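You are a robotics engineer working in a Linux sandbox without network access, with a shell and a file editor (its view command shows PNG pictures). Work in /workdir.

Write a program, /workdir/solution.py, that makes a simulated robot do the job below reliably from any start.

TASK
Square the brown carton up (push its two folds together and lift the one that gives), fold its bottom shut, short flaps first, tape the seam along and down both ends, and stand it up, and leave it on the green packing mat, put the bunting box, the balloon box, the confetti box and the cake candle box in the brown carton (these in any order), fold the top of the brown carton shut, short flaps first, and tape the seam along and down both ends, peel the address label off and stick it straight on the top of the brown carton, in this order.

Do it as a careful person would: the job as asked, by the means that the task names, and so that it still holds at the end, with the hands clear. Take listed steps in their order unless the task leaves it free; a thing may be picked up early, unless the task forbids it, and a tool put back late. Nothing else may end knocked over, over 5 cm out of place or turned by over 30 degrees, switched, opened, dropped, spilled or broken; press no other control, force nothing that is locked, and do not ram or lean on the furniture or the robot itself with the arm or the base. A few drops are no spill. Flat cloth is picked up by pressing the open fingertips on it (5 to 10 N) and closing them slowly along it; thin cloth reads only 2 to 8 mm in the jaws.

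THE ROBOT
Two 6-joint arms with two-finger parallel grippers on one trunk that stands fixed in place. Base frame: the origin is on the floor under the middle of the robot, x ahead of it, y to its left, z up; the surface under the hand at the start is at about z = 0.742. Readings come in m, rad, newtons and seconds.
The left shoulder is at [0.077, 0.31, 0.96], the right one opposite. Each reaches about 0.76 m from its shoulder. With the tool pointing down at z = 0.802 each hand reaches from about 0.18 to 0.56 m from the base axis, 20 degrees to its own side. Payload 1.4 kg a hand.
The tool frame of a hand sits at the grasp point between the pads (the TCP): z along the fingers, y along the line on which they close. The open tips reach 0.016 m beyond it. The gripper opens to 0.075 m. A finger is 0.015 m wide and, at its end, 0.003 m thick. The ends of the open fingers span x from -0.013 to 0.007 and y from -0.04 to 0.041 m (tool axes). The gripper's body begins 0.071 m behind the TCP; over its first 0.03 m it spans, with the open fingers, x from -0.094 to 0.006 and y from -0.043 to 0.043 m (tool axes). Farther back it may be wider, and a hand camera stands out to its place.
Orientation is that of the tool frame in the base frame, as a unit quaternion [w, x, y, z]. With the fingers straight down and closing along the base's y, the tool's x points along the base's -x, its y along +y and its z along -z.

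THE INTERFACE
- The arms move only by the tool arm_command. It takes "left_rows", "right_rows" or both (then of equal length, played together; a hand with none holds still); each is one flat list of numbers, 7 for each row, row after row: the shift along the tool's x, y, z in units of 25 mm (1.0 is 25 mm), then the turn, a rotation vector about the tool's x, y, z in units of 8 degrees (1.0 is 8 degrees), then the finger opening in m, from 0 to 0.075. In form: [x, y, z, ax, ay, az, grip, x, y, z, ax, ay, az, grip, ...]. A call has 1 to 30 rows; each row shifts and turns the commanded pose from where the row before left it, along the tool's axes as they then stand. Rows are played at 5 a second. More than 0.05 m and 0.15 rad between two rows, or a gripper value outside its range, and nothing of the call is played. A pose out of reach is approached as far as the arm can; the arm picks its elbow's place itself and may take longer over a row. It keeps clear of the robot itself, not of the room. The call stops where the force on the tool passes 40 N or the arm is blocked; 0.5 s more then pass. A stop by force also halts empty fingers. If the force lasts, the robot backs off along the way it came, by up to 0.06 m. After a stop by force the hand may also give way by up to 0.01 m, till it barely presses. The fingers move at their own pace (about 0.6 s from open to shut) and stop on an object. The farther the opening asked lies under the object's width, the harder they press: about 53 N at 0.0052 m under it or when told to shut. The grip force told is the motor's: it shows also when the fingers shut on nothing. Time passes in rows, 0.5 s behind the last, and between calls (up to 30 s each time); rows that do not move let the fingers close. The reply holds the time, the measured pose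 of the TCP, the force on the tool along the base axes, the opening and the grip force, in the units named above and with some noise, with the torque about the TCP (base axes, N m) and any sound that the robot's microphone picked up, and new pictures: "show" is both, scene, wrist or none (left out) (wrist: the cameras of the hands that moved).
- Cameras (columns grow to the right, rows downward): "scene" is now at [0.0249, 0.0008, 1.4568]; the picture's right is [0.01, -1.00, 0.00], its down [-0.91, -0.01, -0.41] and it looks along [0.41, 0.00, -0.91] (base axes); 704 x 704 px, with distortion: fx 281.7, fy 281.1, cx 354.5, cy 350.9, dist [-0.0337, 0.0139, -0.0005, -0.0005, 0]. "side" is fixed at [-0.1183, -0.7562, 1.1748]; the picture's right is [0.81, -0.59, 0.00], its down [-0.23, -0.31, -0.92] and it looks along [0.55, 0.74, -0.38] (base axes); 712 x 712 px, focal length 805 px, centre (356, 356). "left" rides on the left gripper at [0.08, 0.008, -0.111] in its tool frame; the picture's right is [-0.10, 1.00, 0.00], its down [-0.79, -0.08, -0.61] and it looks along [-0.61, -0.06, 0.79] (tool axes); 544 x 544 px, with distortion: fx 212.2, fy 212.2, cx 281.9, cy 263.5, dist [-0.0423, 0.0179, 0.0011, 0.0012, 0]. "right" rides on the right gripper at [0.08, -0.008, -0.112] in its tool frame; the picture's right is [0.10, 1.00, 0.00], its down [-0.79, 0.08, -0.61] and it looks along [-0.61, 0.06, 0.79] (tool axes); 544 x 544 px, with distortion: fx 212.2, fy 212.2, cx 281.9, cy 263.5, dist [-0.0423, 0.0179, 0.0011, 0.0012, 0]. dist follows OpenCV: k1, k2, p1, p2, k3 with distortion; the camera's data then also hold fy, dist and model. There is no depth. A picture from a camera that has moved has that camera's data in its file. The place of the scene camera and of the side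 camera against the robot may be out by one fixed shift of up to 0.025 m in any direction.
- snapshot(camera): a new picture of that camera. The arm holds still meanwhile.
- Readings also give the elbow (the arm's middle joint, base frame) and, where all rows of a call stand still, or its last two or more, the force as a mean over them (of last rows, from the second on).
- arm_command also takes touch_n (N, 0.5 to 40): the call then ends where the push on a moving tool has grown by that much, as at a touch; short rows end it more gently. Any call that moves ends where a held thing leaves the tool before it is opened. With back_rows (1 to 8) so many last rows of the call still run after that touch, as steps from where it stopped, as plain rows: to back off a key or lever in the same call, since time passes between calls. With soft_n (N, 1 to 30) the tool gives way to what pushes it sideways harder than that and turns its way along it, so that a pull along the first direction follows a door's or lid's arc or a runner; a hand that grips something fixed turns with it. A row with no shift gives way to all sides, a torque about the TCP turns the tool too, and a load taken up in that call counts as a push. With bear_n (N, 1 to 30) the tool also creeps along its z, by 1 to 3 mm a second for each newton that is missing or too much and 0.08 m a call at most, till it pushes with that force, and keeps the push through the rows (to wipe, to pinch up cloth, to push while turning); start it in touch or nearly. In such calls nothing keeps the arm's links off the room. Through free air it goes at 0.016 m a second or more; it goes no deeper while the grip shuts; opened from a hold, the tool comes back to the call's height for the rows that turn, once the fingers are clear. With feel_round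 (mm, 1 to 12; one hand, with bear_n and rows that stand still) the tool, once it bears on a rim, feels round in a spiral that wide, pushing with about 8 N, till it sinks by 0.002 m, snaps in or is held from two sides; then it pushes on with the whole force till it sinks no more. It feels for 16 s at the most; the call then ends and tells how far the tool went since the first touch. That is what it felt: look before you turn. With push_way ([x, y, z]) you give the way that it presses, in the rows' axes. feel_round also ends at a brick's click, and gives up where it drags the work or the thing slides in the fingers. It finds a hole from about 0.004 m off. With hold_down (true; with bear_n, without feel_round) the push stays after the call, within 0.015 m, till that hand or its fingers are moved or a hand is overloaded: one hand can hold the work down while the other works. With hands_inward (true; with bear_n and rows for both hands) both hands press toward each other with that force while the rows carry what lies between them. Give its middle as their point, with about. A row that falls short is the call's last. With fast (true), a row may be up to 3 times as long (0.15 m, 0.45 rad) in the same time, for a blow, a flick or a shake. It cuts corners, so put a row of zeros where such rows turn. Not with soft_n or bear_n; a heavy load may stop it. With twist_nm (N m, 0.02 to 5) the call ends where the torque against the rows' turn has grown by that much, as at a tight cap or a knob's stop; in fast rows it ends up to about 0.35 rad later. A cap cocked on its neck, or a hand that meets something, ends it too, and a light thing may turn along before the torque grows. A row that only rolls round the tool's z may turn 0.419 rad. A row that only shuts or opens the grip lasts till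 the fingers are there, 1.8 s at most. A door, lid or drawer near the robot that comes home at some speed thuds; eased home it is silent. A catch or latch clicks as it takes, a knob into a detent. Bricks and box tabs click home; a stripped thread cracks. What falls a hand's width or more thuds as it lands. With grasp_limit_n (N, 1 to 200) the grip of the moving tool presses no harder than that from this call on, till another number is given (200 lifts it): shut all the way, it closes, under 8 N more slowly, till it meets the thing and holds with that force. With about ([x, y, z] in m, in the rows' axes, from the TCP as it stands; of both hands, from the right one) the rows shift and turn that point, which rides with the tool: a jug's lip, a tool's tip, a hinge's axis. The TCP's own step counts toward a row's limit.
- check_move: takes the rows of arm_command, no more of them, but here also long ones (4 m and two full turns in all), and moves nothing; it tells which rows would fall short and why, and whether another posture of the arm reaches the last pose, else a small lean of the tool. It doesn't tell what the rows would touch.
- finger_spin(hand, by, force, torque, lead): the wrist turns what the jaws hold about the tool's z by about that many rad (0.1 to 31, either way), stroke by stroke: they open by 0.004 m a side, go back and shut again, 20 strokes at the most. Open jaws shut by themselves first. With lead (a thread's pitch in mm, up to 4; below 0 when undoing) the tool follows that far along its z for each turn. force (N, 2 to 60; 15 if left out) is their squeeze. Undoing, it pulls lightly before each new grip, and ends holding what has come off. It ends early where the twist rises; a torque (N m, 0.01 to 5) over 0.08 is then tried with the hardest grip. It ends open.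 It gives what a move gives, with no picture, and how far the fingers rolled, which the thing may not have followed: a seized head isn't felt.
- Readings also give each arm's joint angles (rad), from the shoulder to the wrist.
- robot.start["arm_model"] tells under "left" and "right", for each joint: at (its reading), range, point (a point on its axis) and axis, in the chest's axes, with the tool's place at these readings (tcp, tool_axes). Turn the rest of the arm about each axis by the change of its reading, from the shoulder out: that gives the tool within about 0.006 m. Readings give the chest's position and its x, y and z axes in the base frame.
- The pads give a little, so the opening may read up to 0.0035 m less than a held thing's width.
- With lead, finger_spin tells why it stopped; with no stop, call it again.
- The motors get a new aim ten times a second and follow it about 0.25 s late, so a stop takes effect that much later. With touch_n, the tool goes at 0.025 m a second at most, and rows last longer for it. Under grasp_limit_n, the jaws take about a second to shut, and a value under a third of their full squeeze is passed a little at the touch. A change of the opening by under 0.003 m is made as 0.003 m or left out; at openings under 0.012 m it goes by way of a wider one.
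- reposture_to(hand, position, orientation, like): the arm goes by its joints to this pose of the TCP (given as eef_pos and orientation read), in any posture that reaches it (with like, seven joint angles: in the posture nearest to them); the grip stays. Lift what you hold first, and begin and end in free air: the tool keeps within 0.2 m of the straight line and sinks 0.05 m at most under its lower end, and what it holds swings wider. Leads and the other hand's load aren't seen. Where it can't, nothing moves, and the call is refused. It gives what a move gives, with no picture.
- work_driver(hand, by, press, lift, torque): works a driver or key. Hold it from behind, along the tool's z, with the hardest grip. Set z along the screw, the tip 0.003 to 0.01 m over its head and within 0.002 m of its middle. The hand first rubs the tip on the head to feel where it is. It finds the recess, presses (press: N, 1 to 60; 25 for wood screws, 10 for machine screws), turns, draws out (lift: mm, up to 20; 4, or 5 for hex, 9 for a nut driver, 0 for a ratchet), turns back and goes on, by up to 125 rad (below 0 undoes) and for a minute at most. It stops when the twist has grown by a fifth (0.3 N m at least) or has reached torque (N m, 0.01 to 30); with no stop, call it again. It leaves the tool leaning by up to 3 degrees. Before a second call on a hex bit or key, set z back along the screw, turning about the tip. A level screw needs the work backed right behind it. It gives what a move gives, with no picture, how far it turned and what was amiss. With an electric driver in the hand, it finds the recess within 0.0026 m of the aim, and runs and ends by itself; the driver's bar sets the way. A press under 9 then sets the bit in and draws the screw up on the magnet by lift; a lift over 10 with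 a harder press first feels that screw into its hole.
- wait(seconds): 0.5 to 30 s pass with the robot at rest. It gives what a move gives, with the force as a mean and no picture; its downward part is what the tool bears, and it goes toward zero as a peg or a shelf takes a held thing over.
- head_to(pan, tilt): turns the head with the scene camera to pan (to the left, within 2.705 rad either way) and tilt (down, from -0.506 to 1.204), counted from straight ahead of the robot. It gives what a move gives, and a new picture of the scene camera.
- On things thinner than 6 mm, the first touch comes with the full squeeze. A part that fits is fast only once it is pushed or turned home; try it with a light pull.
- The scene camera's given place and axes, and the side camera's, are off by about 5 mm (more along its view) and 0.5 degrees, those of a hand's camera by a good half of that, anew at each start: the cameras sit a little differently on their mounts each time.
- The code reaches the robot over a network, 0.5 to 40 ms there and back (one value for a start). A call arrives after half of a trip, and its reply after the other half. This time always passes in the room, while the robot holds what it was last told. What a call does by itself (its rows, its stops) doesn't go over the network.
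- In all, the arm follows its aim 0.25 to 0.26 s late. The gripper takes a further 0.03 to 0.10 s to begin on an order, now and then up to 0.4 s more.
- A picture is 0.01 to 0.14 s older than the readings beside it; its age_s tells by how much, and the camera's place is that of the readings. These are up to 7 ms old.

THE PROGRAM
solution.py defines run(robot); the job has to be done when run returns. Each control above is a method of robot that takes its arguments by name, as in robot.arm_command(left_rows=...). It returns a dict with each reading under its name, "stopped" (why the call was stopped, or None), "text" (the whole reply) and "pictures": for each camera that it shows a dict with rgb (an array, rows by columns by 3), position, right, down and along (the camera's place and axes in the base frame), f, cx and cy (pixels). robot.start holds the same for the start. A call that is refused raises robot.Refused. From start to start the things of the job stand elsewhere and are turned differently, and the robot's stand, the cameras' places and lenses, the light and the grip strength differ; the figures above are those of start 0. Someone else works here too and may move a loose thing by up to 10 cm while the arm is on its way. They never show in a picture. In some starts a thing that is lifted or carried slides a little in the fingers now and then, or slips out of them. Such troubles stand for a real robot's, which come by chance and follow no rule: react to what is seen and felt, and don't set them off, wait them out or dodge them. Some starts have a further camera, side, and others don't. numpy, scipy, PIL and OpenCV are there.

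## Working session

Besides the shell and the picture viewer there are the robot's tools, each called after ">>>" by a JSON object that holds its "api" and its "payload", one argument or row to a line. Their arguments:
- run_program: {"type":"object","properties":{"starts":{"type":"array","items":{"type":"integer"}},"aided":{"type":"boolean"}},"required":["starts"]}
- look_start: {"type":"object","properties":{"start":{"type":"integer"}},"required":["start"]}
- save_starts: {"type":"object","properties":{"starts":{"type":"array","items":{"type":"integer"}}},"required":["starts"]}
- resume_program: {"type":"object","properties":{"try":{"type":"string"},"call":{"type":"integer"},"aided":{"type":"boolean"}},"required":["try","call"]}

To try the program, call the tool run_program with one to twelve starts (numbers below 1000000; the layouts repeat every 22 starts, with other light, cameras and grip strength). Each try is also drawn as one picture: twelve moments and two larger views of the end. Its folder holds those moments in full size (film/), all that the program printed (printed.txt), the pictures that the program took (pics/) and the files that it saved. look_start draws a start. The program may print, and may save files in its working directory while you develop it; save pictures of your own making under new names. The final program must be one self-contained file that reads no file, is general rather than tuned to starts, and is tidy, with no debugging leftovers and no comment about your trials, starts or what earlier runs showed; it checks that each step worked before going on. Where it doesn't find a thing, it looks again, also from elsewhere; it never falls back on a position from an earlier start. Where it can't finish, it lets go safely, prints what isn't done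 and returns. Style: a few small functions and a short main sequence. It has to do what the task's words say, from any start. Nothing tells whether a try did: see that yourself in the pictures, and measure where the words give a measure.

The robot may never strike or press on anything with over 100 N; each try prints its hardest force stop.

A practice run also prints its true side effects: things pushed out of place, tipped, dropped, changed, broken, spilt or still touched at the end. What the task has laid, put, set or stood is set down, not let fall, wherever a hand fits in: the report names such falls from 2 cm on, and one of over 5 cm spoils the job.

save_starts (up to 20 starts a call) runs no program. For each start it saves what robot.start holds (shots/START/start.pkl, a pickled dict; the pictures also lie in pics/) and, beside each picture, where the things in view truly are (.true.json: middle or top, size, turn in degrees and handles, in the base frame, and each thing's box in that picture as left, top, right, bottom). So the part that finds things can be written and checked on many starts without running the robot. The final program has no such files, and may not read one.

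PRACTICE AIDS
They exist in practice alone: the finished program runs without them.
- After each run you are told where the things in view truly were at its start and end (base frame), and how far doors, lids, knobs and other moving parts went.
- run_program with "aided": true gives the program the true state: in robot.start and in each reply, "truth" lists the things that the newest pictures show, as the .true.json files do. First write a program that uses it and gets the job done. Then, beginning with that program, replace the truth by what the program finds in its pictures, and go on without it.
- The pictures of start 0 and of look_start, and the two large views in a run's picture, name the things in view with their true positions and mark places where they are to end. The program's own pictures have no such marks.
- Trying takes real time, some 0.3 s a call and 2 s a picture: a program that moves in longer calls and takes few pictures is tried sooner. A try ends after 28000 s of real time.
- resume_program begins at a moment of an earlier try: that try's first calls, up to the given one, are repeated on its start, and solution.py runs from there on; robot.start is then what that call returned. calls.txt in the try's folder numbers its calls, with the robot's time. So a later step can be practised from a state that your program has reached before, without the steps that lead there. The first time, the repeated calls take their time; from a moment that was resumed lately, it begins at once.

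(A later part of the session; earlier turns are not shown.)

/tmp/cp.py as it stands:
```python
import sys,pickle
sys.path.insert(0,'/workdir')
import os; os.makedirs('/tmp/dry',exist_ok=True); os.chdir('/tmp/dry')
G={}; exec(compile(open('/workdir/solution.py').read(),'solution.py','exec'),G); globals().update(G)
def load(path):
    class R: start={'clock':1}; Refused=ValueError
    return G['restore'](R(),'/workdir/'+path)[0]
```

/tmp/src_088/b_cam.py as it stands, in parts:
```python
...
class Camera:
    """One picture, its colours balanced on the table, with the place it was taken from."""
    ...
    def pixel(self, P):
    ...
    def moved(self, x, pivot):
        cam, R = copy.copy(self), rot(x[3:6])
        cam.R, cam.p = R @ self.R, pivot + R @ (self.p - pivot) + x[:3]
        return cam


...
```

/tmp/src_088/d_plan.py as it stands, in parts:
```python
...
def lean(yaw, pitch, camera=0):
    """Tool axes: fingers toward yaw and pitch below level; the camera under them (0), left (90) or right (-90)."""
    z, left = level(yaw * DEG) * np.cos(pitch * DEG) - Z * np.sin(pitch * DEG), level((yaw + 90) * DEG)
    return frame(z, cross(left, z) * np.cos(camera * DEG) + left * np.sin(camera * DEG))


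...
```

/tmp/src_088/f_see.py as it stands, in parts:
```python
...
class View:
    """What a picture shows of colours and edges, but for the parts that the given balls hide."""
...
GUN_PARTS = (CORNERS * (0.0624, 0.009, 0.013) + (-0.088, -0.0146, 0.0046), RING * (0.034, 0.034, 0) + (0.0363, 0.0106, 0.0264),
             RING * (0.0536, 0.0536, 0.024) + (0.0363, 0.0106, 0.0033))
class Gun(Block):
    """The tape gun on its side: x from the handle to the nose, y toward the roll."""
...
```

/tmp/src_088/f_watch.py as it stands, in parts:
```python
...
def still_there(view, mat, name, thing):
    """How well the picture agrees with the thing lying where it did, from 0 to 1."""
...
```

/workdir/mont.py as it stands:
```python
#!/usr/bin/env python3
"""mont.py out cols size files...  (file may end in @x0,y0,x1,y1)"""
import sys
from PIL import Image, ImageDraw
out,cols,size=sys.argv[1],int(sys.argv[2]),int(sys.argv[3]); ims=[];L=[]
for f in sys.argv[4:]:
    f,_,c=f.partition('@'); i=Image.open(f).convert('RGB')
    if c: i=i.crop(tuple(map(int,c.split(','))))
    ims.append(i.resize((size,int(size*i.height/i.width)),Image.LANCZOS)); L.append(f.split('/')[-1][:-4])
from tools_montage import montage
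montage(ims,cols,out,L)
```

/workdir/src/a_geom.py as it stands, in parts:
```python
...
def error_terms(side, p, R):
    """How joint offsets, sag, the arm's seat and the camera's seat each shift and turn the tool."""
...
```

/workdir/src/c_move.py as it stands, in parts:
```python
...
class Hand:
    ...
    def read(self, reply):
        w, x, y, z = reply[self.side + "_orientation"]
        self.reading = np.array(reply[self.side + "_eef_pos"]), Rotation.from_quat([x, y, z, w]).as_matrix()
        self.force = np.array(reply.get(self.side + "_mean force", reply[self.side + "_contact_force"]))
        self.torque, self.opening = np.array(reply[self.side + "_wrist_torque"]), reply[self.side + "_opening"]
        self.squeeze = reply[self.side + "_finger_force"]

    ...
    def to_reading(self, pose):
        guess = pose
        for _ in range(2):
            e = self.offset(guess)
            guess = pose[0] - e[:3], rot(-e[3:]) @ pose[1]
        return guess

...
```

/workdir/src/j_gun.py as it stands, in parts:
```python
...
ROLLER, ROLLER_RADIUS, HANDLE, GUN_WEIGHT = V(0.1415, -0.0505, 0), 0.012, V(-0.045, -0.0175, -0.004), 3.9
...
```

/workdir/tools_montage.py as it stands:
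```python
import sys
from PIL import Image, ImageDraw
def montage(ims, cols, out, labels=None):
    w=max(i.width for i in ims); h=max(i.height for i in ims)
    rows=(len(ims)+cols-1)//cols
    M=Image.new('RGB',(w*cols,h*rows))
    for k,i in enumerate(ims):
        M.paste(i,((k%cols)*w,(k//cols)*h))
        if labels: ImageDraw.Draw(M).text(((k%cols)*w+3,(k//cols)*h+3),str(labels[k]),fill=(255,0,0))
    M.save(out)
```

View /tmp/m.png

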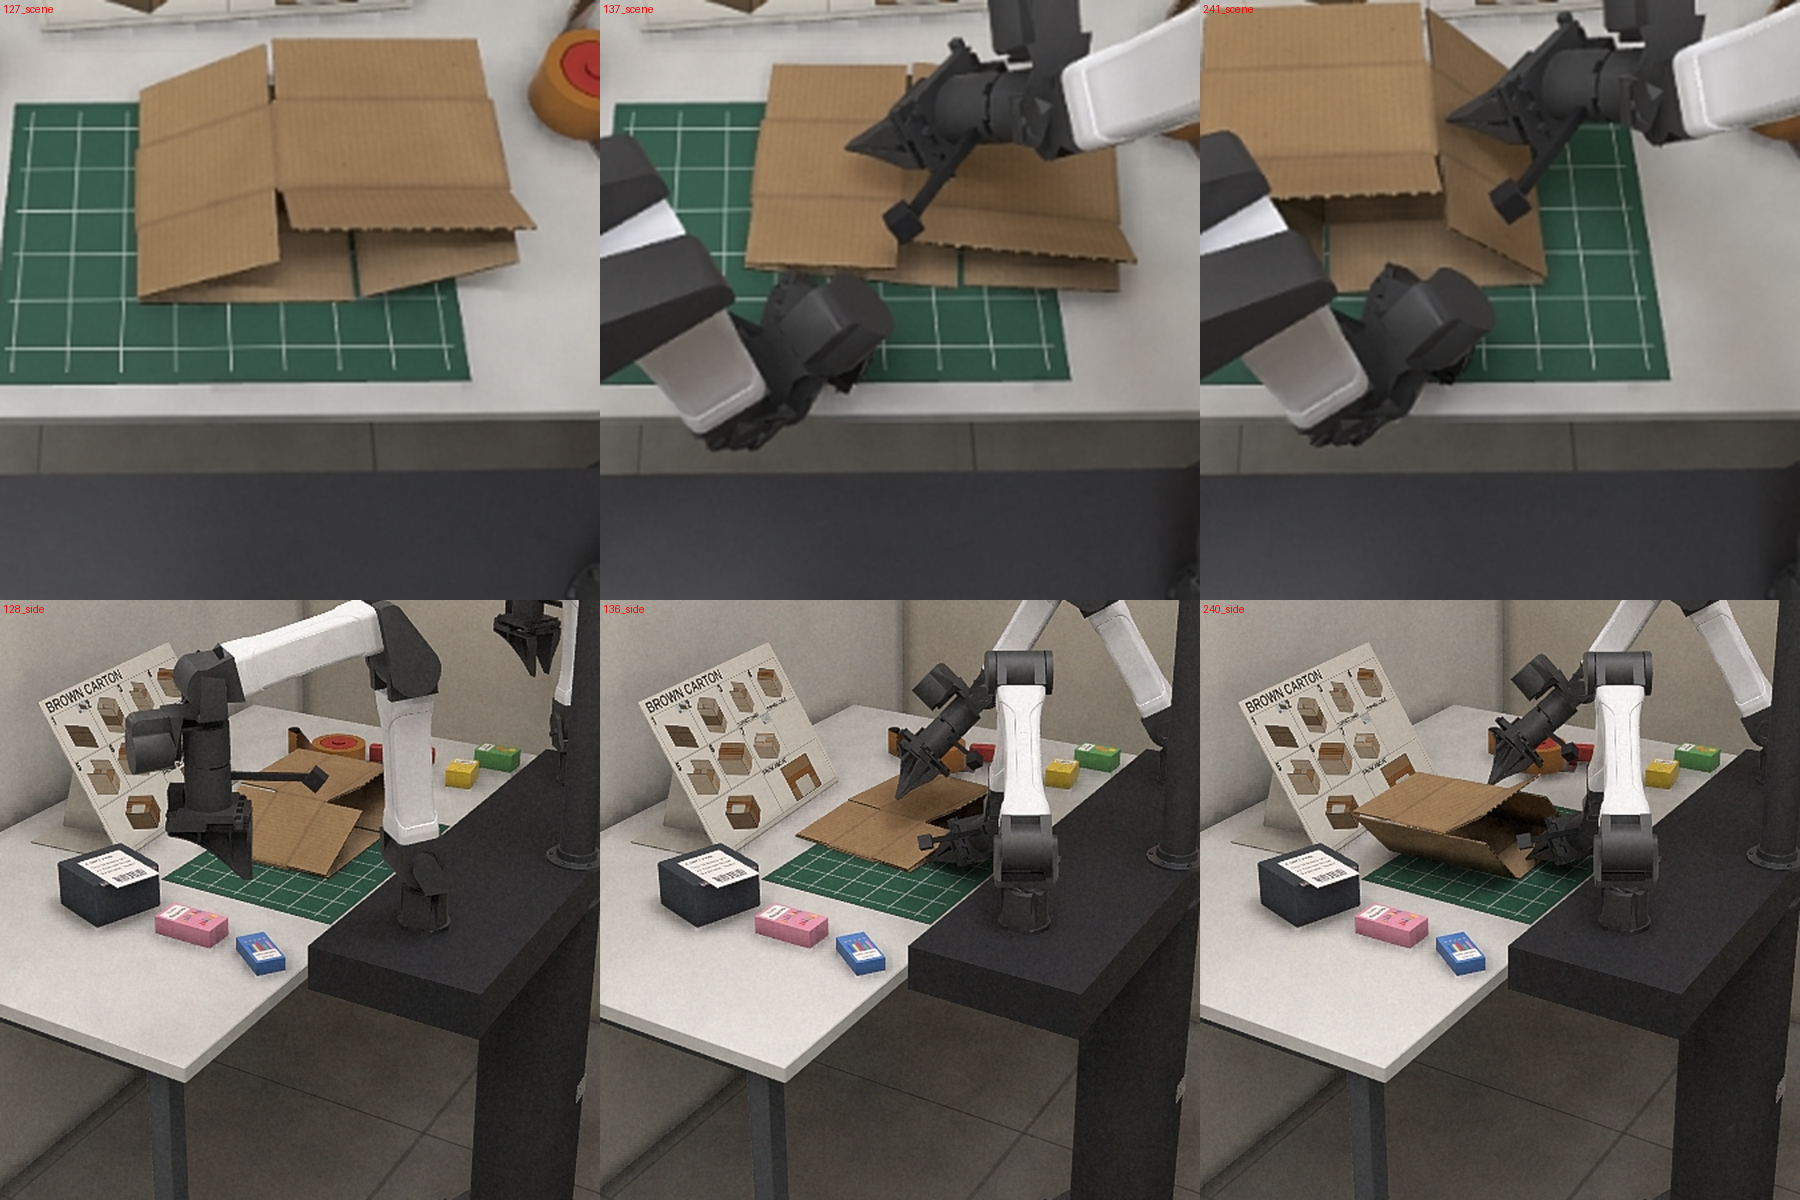

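```bash
cd /workdir && P=runs/090_start43/pics; cat > /tmp/g.py <<'E'
exec(open('/tmp/cp.py').read())
import json,glob
from PIL import Image
for start,cp,pic in (('43','14','255'),('43','16','303'),('43','18','351'),('25','17','305')):
    rig=load(f'runs/090_start{start}/cp_{cp}.pkl'); d=f'/workdir/runs/090_start{start}/pics/{pic}_right'
    shot=json.load(open(d+'.json')); shot['rgb']=np.array(Image.open(d+'.png').convert('RGB')); raw=Camera(shot)
    h=rig.right; R=np.column_stack([shot['right'],shot['down'],shot['along']])
    g=rig.things['gun']; pose=(g.p+g.R@HANDLE+0.045*Z,g.R@lean(180,90)); rd=h.to_reading(pose)
    cam=raw.moved(error_terms('right',*rd)@h.error,rd[0]); view=View(cam); t=time.time()
    _print(start,pic,[round(still_there(view,rig.mat,'gun',Gun(g.p+s*g.R[:,1],g.R)),2) for s in np.arange(-0.012,0.0121,0.003)],time.time()-t)
    im=shot['rgb'].copy()
    for P in GUN_PARTS[:2]: cv2.polylines(im,[cv2.convexHull(cam.pixel(g.p+P@g.R.T).astype(np.int32))],True,(0,255,0),1)
    Image.fromarray(im).save(f'/tmp/g{pic}.png')
E
python3 /tmp/g.py; ./mont.py /tmp/m.png 4 450 /tmp/g255.png /tmp/g303.png /tmp/g351.png /tmp/g305.png; grep -n "class Gun" -A16 src/*.py | cut -c1-170; grep -n "def agreement" -A10 src/f_see.py
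```

```text
43 255 [np.float64(0.46), np.float64(0.53), np.float64(0.6), np.float64(0.69), np.float64(0.77), np.float64(0.84), np.float64(0.86), np.float64(0.82), np.float64(0.74)] 0.0907442569732666
43 303 [np.float64(0.44), np.float64(0.5), np.float64(0.57), np.float64(0.65), np.float64(0.73), np.float64(0.81), np.float64(0.85), np.float64(0.85), np.float64(0.77)] 0.08596134185791016
43 351 [np.float64(0.52), np.float64(0.59), np.float64(0.67), np.float64(0.75), np.float64(0.84), np.float64(0.88), np.float64(0.83), np.float64(0.75), np.float64(0.67)] 0.08779025077819824
25 305 [np.float64(0.5), np.float64(0.57), np.float64(0.65), np.float64(0.74), np.float64(0.84), np.float64(0.89), np.float64(0.87), np.float64(0.78), np.float64(0.69)] 0.08545446395874023
src/f_see.py:114:class Gun(Block):
src/f_see.py-115-    """The tape gun on its side: x from the handle to the nose, y toward the roll."""
src/f_see.py-116-
src/f_see.py-117-    def __init__(self, p, R):
src/f_see.py-118-        super().__init__(p, R, GUN_SIZE / 2)
src/f_see.py-119-        self.parts = [Block(p + R @ middle, R, half) for middle, half in (
src/f_see.py-120-            ((-0.088, -0.0175, 0), (0.066, 0.02, 0.022)), ((0.036, 0.01, 0), (0.054, 0.054, 0.029)), ((0.11, -0.035, 0), (0.045, 0.028, 0.029)))]
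src/f_see.py-121-
src/f_see.py-122-    def clearance(self, balls):
src/f_see.py-123-        return min(part.clearance(balls) for part in self.parts)
src/f_see.py-124-
src/f_see.py-125-
src/f_see.py-126-def table_zone(cam, mat, low=(-0.22, -0.66), high=(0.42, 0.66)):
src/f_see.py-127-    """The pixels that show this part of the table."""
src/f_see.py-128-    rows, columns = cam.image.shape[:2]
src/f_see.py-129-    rays = cam.ray(np.stack(np.meshgrid(np.arange(2.0, columns, 4), np.arange(2.0, rows, 4)), -1))
src/f_see.py-130-    P = (cam.p + rays * (mat[2] - cam.p[2]) / np.minimum(rays[..., 2:], -1e-3) - mat)[..., :2]
57:    def agreement(self, mask, solids):
58-        """The share that the mask and the outlines of these solids have in common, dark parts left aside."""
59-        votes = self.votes(mask, self.dark)
60-        return self.cover(np.maximum(votes, 0), solids) / max(1, (votes > 0).sum() - self.cover(np.minimum(votes, 0), solids))
61-
62-    def along_edges(self, blocks):
63-        """How well the edges of these blocks, as far as they don't hide each other, lie on the picture's edges."""
64-        P = np.concatenate([block.points(EDGES[block.half[abs(EDGES[:, 0] - EDGES[:, 1]).argmax(1)] > 0.005]) for block in blocks])
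65-        uv, rays = self.cam.pixel(P), ((P[:, 1:] + P[:, :-1]) / 2 - self.cam.p).reshape(-1, 3)
66-        seen = np.ones(len(rays), bool)
67-        for block in blocks:
```

View /tmp/m.png

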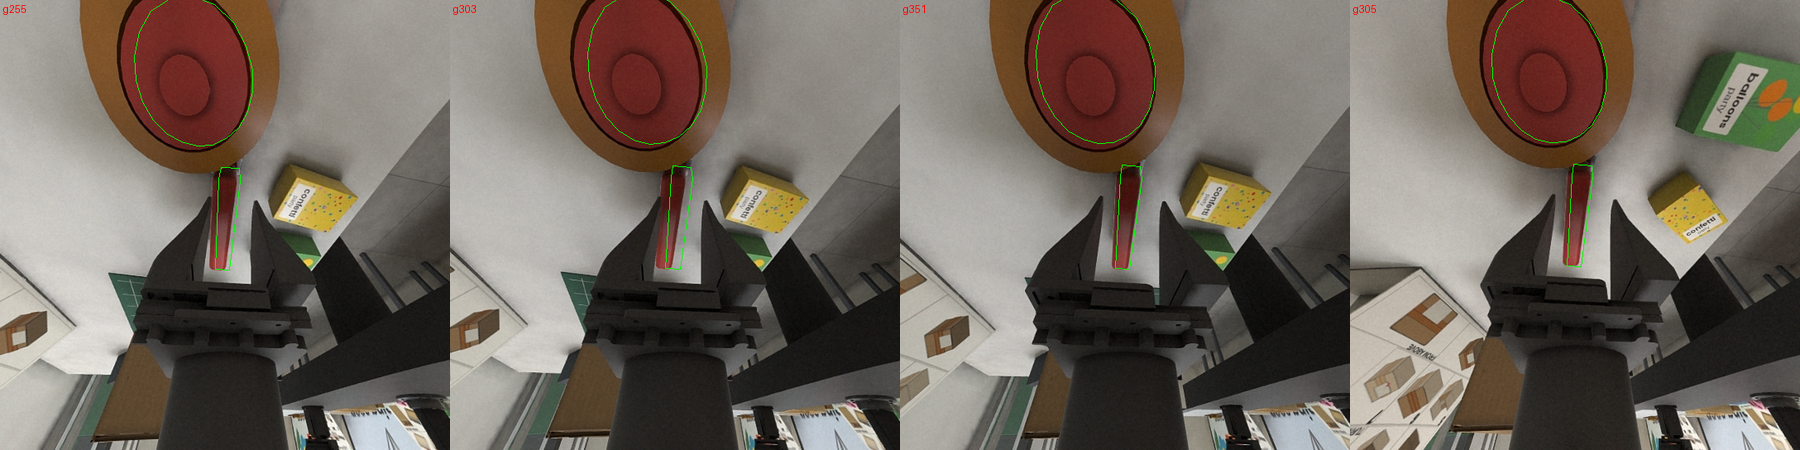

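```bash
cd /workdir; ls; wc -l src/*.py; cat cfg.py; cat build.sh; cat ed.py
```

```text
D7.pkl
LAY.pkl
__pycache__
a1.py
a2.py
b1.py
build.sh
cfg.py
dev.py
dg.sh
dry.py
e1.py
e10.py
e11.py
e12.py
e13.py
e14.py
e15.py
e16.py
e17.py
e18.py
e19.py
e2.py
e20.py
e21.py
e22.py
e23.py
e24.py
e25.py
e26.py
e27.py
e28.py
e29.py
e3.py
e30.py
e31.py
e32.py
e33.py
e34.py
e35.py
e4.py
e40.py
e41.py
e42.py
e43.py
e5.py
e6.py
e7.py
e8.py
e9.py
ed.py
g1.py
k1.py
k10.py
k11.py
k12.py
k13.py
k14.py
k15.py
k16.py
k17.py
k18.py
k19.py
k2.py
k20.py
k21.py
k22.py
k23.py
k24.py
k25.py
k3.py
k30.py
k4.py
k5.py
k6.py
k7.py
k8.py
k9.py
kin.py
last.sh
lay.py
lg.sh
lib.py
lib0.py
m.png
mont.py
p1.py
pics
runs
scan.py
shots
solution.py
src
start0
t1.py
t2.py
tgrid.py
tools_montage.py
top.py
tr.sh
v
vd.py
vis0.py
   165 src/a_geom.py
   125 src/b_cam.py
   241 src/c_move.py
   174 src/d_plan.py
    95 src/e_carton.py
   225 src/f_see.py
   192 src/f_watch.py
    70 src/g_handle.py
   145 src/h_square.py
   163 src/i_flaps.py
   145 src/j_gun.py
   123 src/k_boxes.py
    82 src/l_label.py
   189 src/m_job.py
   165 src/z_dev.py
  2299 total
RESUME=['/workdir/runs/090_start24/cp_38.pkl']; STEPS=1
def lab(rig,tag):
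    rig.call('snapshot',camera='scene'); t=rig.robot.now.get('address label')
    R=rig.right.pose
    say(tag,'[%d]'%rig.robot.n,t and {k:v for k,v in t.items() if k not in('name','box','size')},'R',(R[0]+R[1][:,2]*TIP-rig.off).round(4),rig.right.force.round(0),'L',rig.left.force.round(0))
_tell=tell
def tell(rig,tag='',*a,**k):
    if tag=='down':
        lab(rig,'tilted'); _tell(rig,tag); rig.call('wait',seconds=3); lab(rig,'tilted'); raise KeyboardInterrupt
    return _tell(rig,tag,*a,**k)
def stick(rig, carton, lay):
    left, right = rig.hands
    s, blocks, middle = carton.seam, carton.blocks(), label_spot(carton).p
    def rub(along, opening, force=5, height=0.003):
        return pushing(tips(middle + along * s + height * Z, R, opening), -force * Z)
    def wipe(start, end, opening, force=5):
        return [rub(start, opening, 0, 0.013), rub(start, opening, 0), rub(start, opening,force), rub(end, opening,force), rub(end, opening, 0, 0.013)]
    rig.travel(left, lay[0], blocks)
    rig.settle({left: lay[0]})
    left.hold()
    rig.move({left: lay[1:-2]}, speed=0.04, rest=1)
    lab(rig,'laid')
    R = lean(bearing(s) / DEG, 50)
    rig.travel(right, rub(-0.015, 0.05, 0, 0.03)[:3], blocks)
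    rig.move({right: wipe(-0.015, -0.053, 0.05) + [rub(-0.015, 0.05, 0, 0.013), rub(-0.015, 0.05, 0), rub(-0.015, 0.05)]}, speed=0.05, rest=1)
    rig.grip(left, 0.012)
    rig.move({left: lay[-2:]}, speed=0.04)
    lab(rig,'away')
    rig.move({right:[rub(-0.015, 0.05, 0, 0.013)]},speed=0.05)
    #VARIANT
    for a,o in ((0,0.0),(0.035,0.05),(-0.045,0.05)):
        rig.move({right: wipe(a,a,o,12)[:3]},speed=0.05,rest=10); rig.move({right: wipe(a,a,o)[-1:]},speed=0.05); lab(rig,'dab')
    #END
    for h in rig.hands: park(rig,h,carton)
    up=lambda z: carton.placed(carton.middle+z*Z+0.4*z*cross(s,Z),carton.R)
    squeeze(rig,[carton,up(0.01),up(0.05),up(0.1)],0.055*cross(Z,s)-0.01*Z)
    return carton
#!/bin/bash
cd /workdir; cat src/[a-y]_*.py src/z_dev.py ${1:-e41.py} | sed '/^#CFG/r cfg.py' > solution.py; python3 -m py_compile solution.py
def sub(f,a,b,n=1):
    f='/workdir/src/'+f if '/' not in f else f
    s=open(f).read(); assert a in s,(f,a); open(f,'w').write(s.replace(a,b) if n==0 else s.replace(a,b,n))
def between(f,a,b,new):
    "replace from the start of a up to the start of b"
    f='/workdir/src/'+f if '/' not in f else f
    s=open(f).read(); i=s.index(a); j=s.index(b,i) if b else len(s); open(f,'w').write(s[:i]+new+s[j:])
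```

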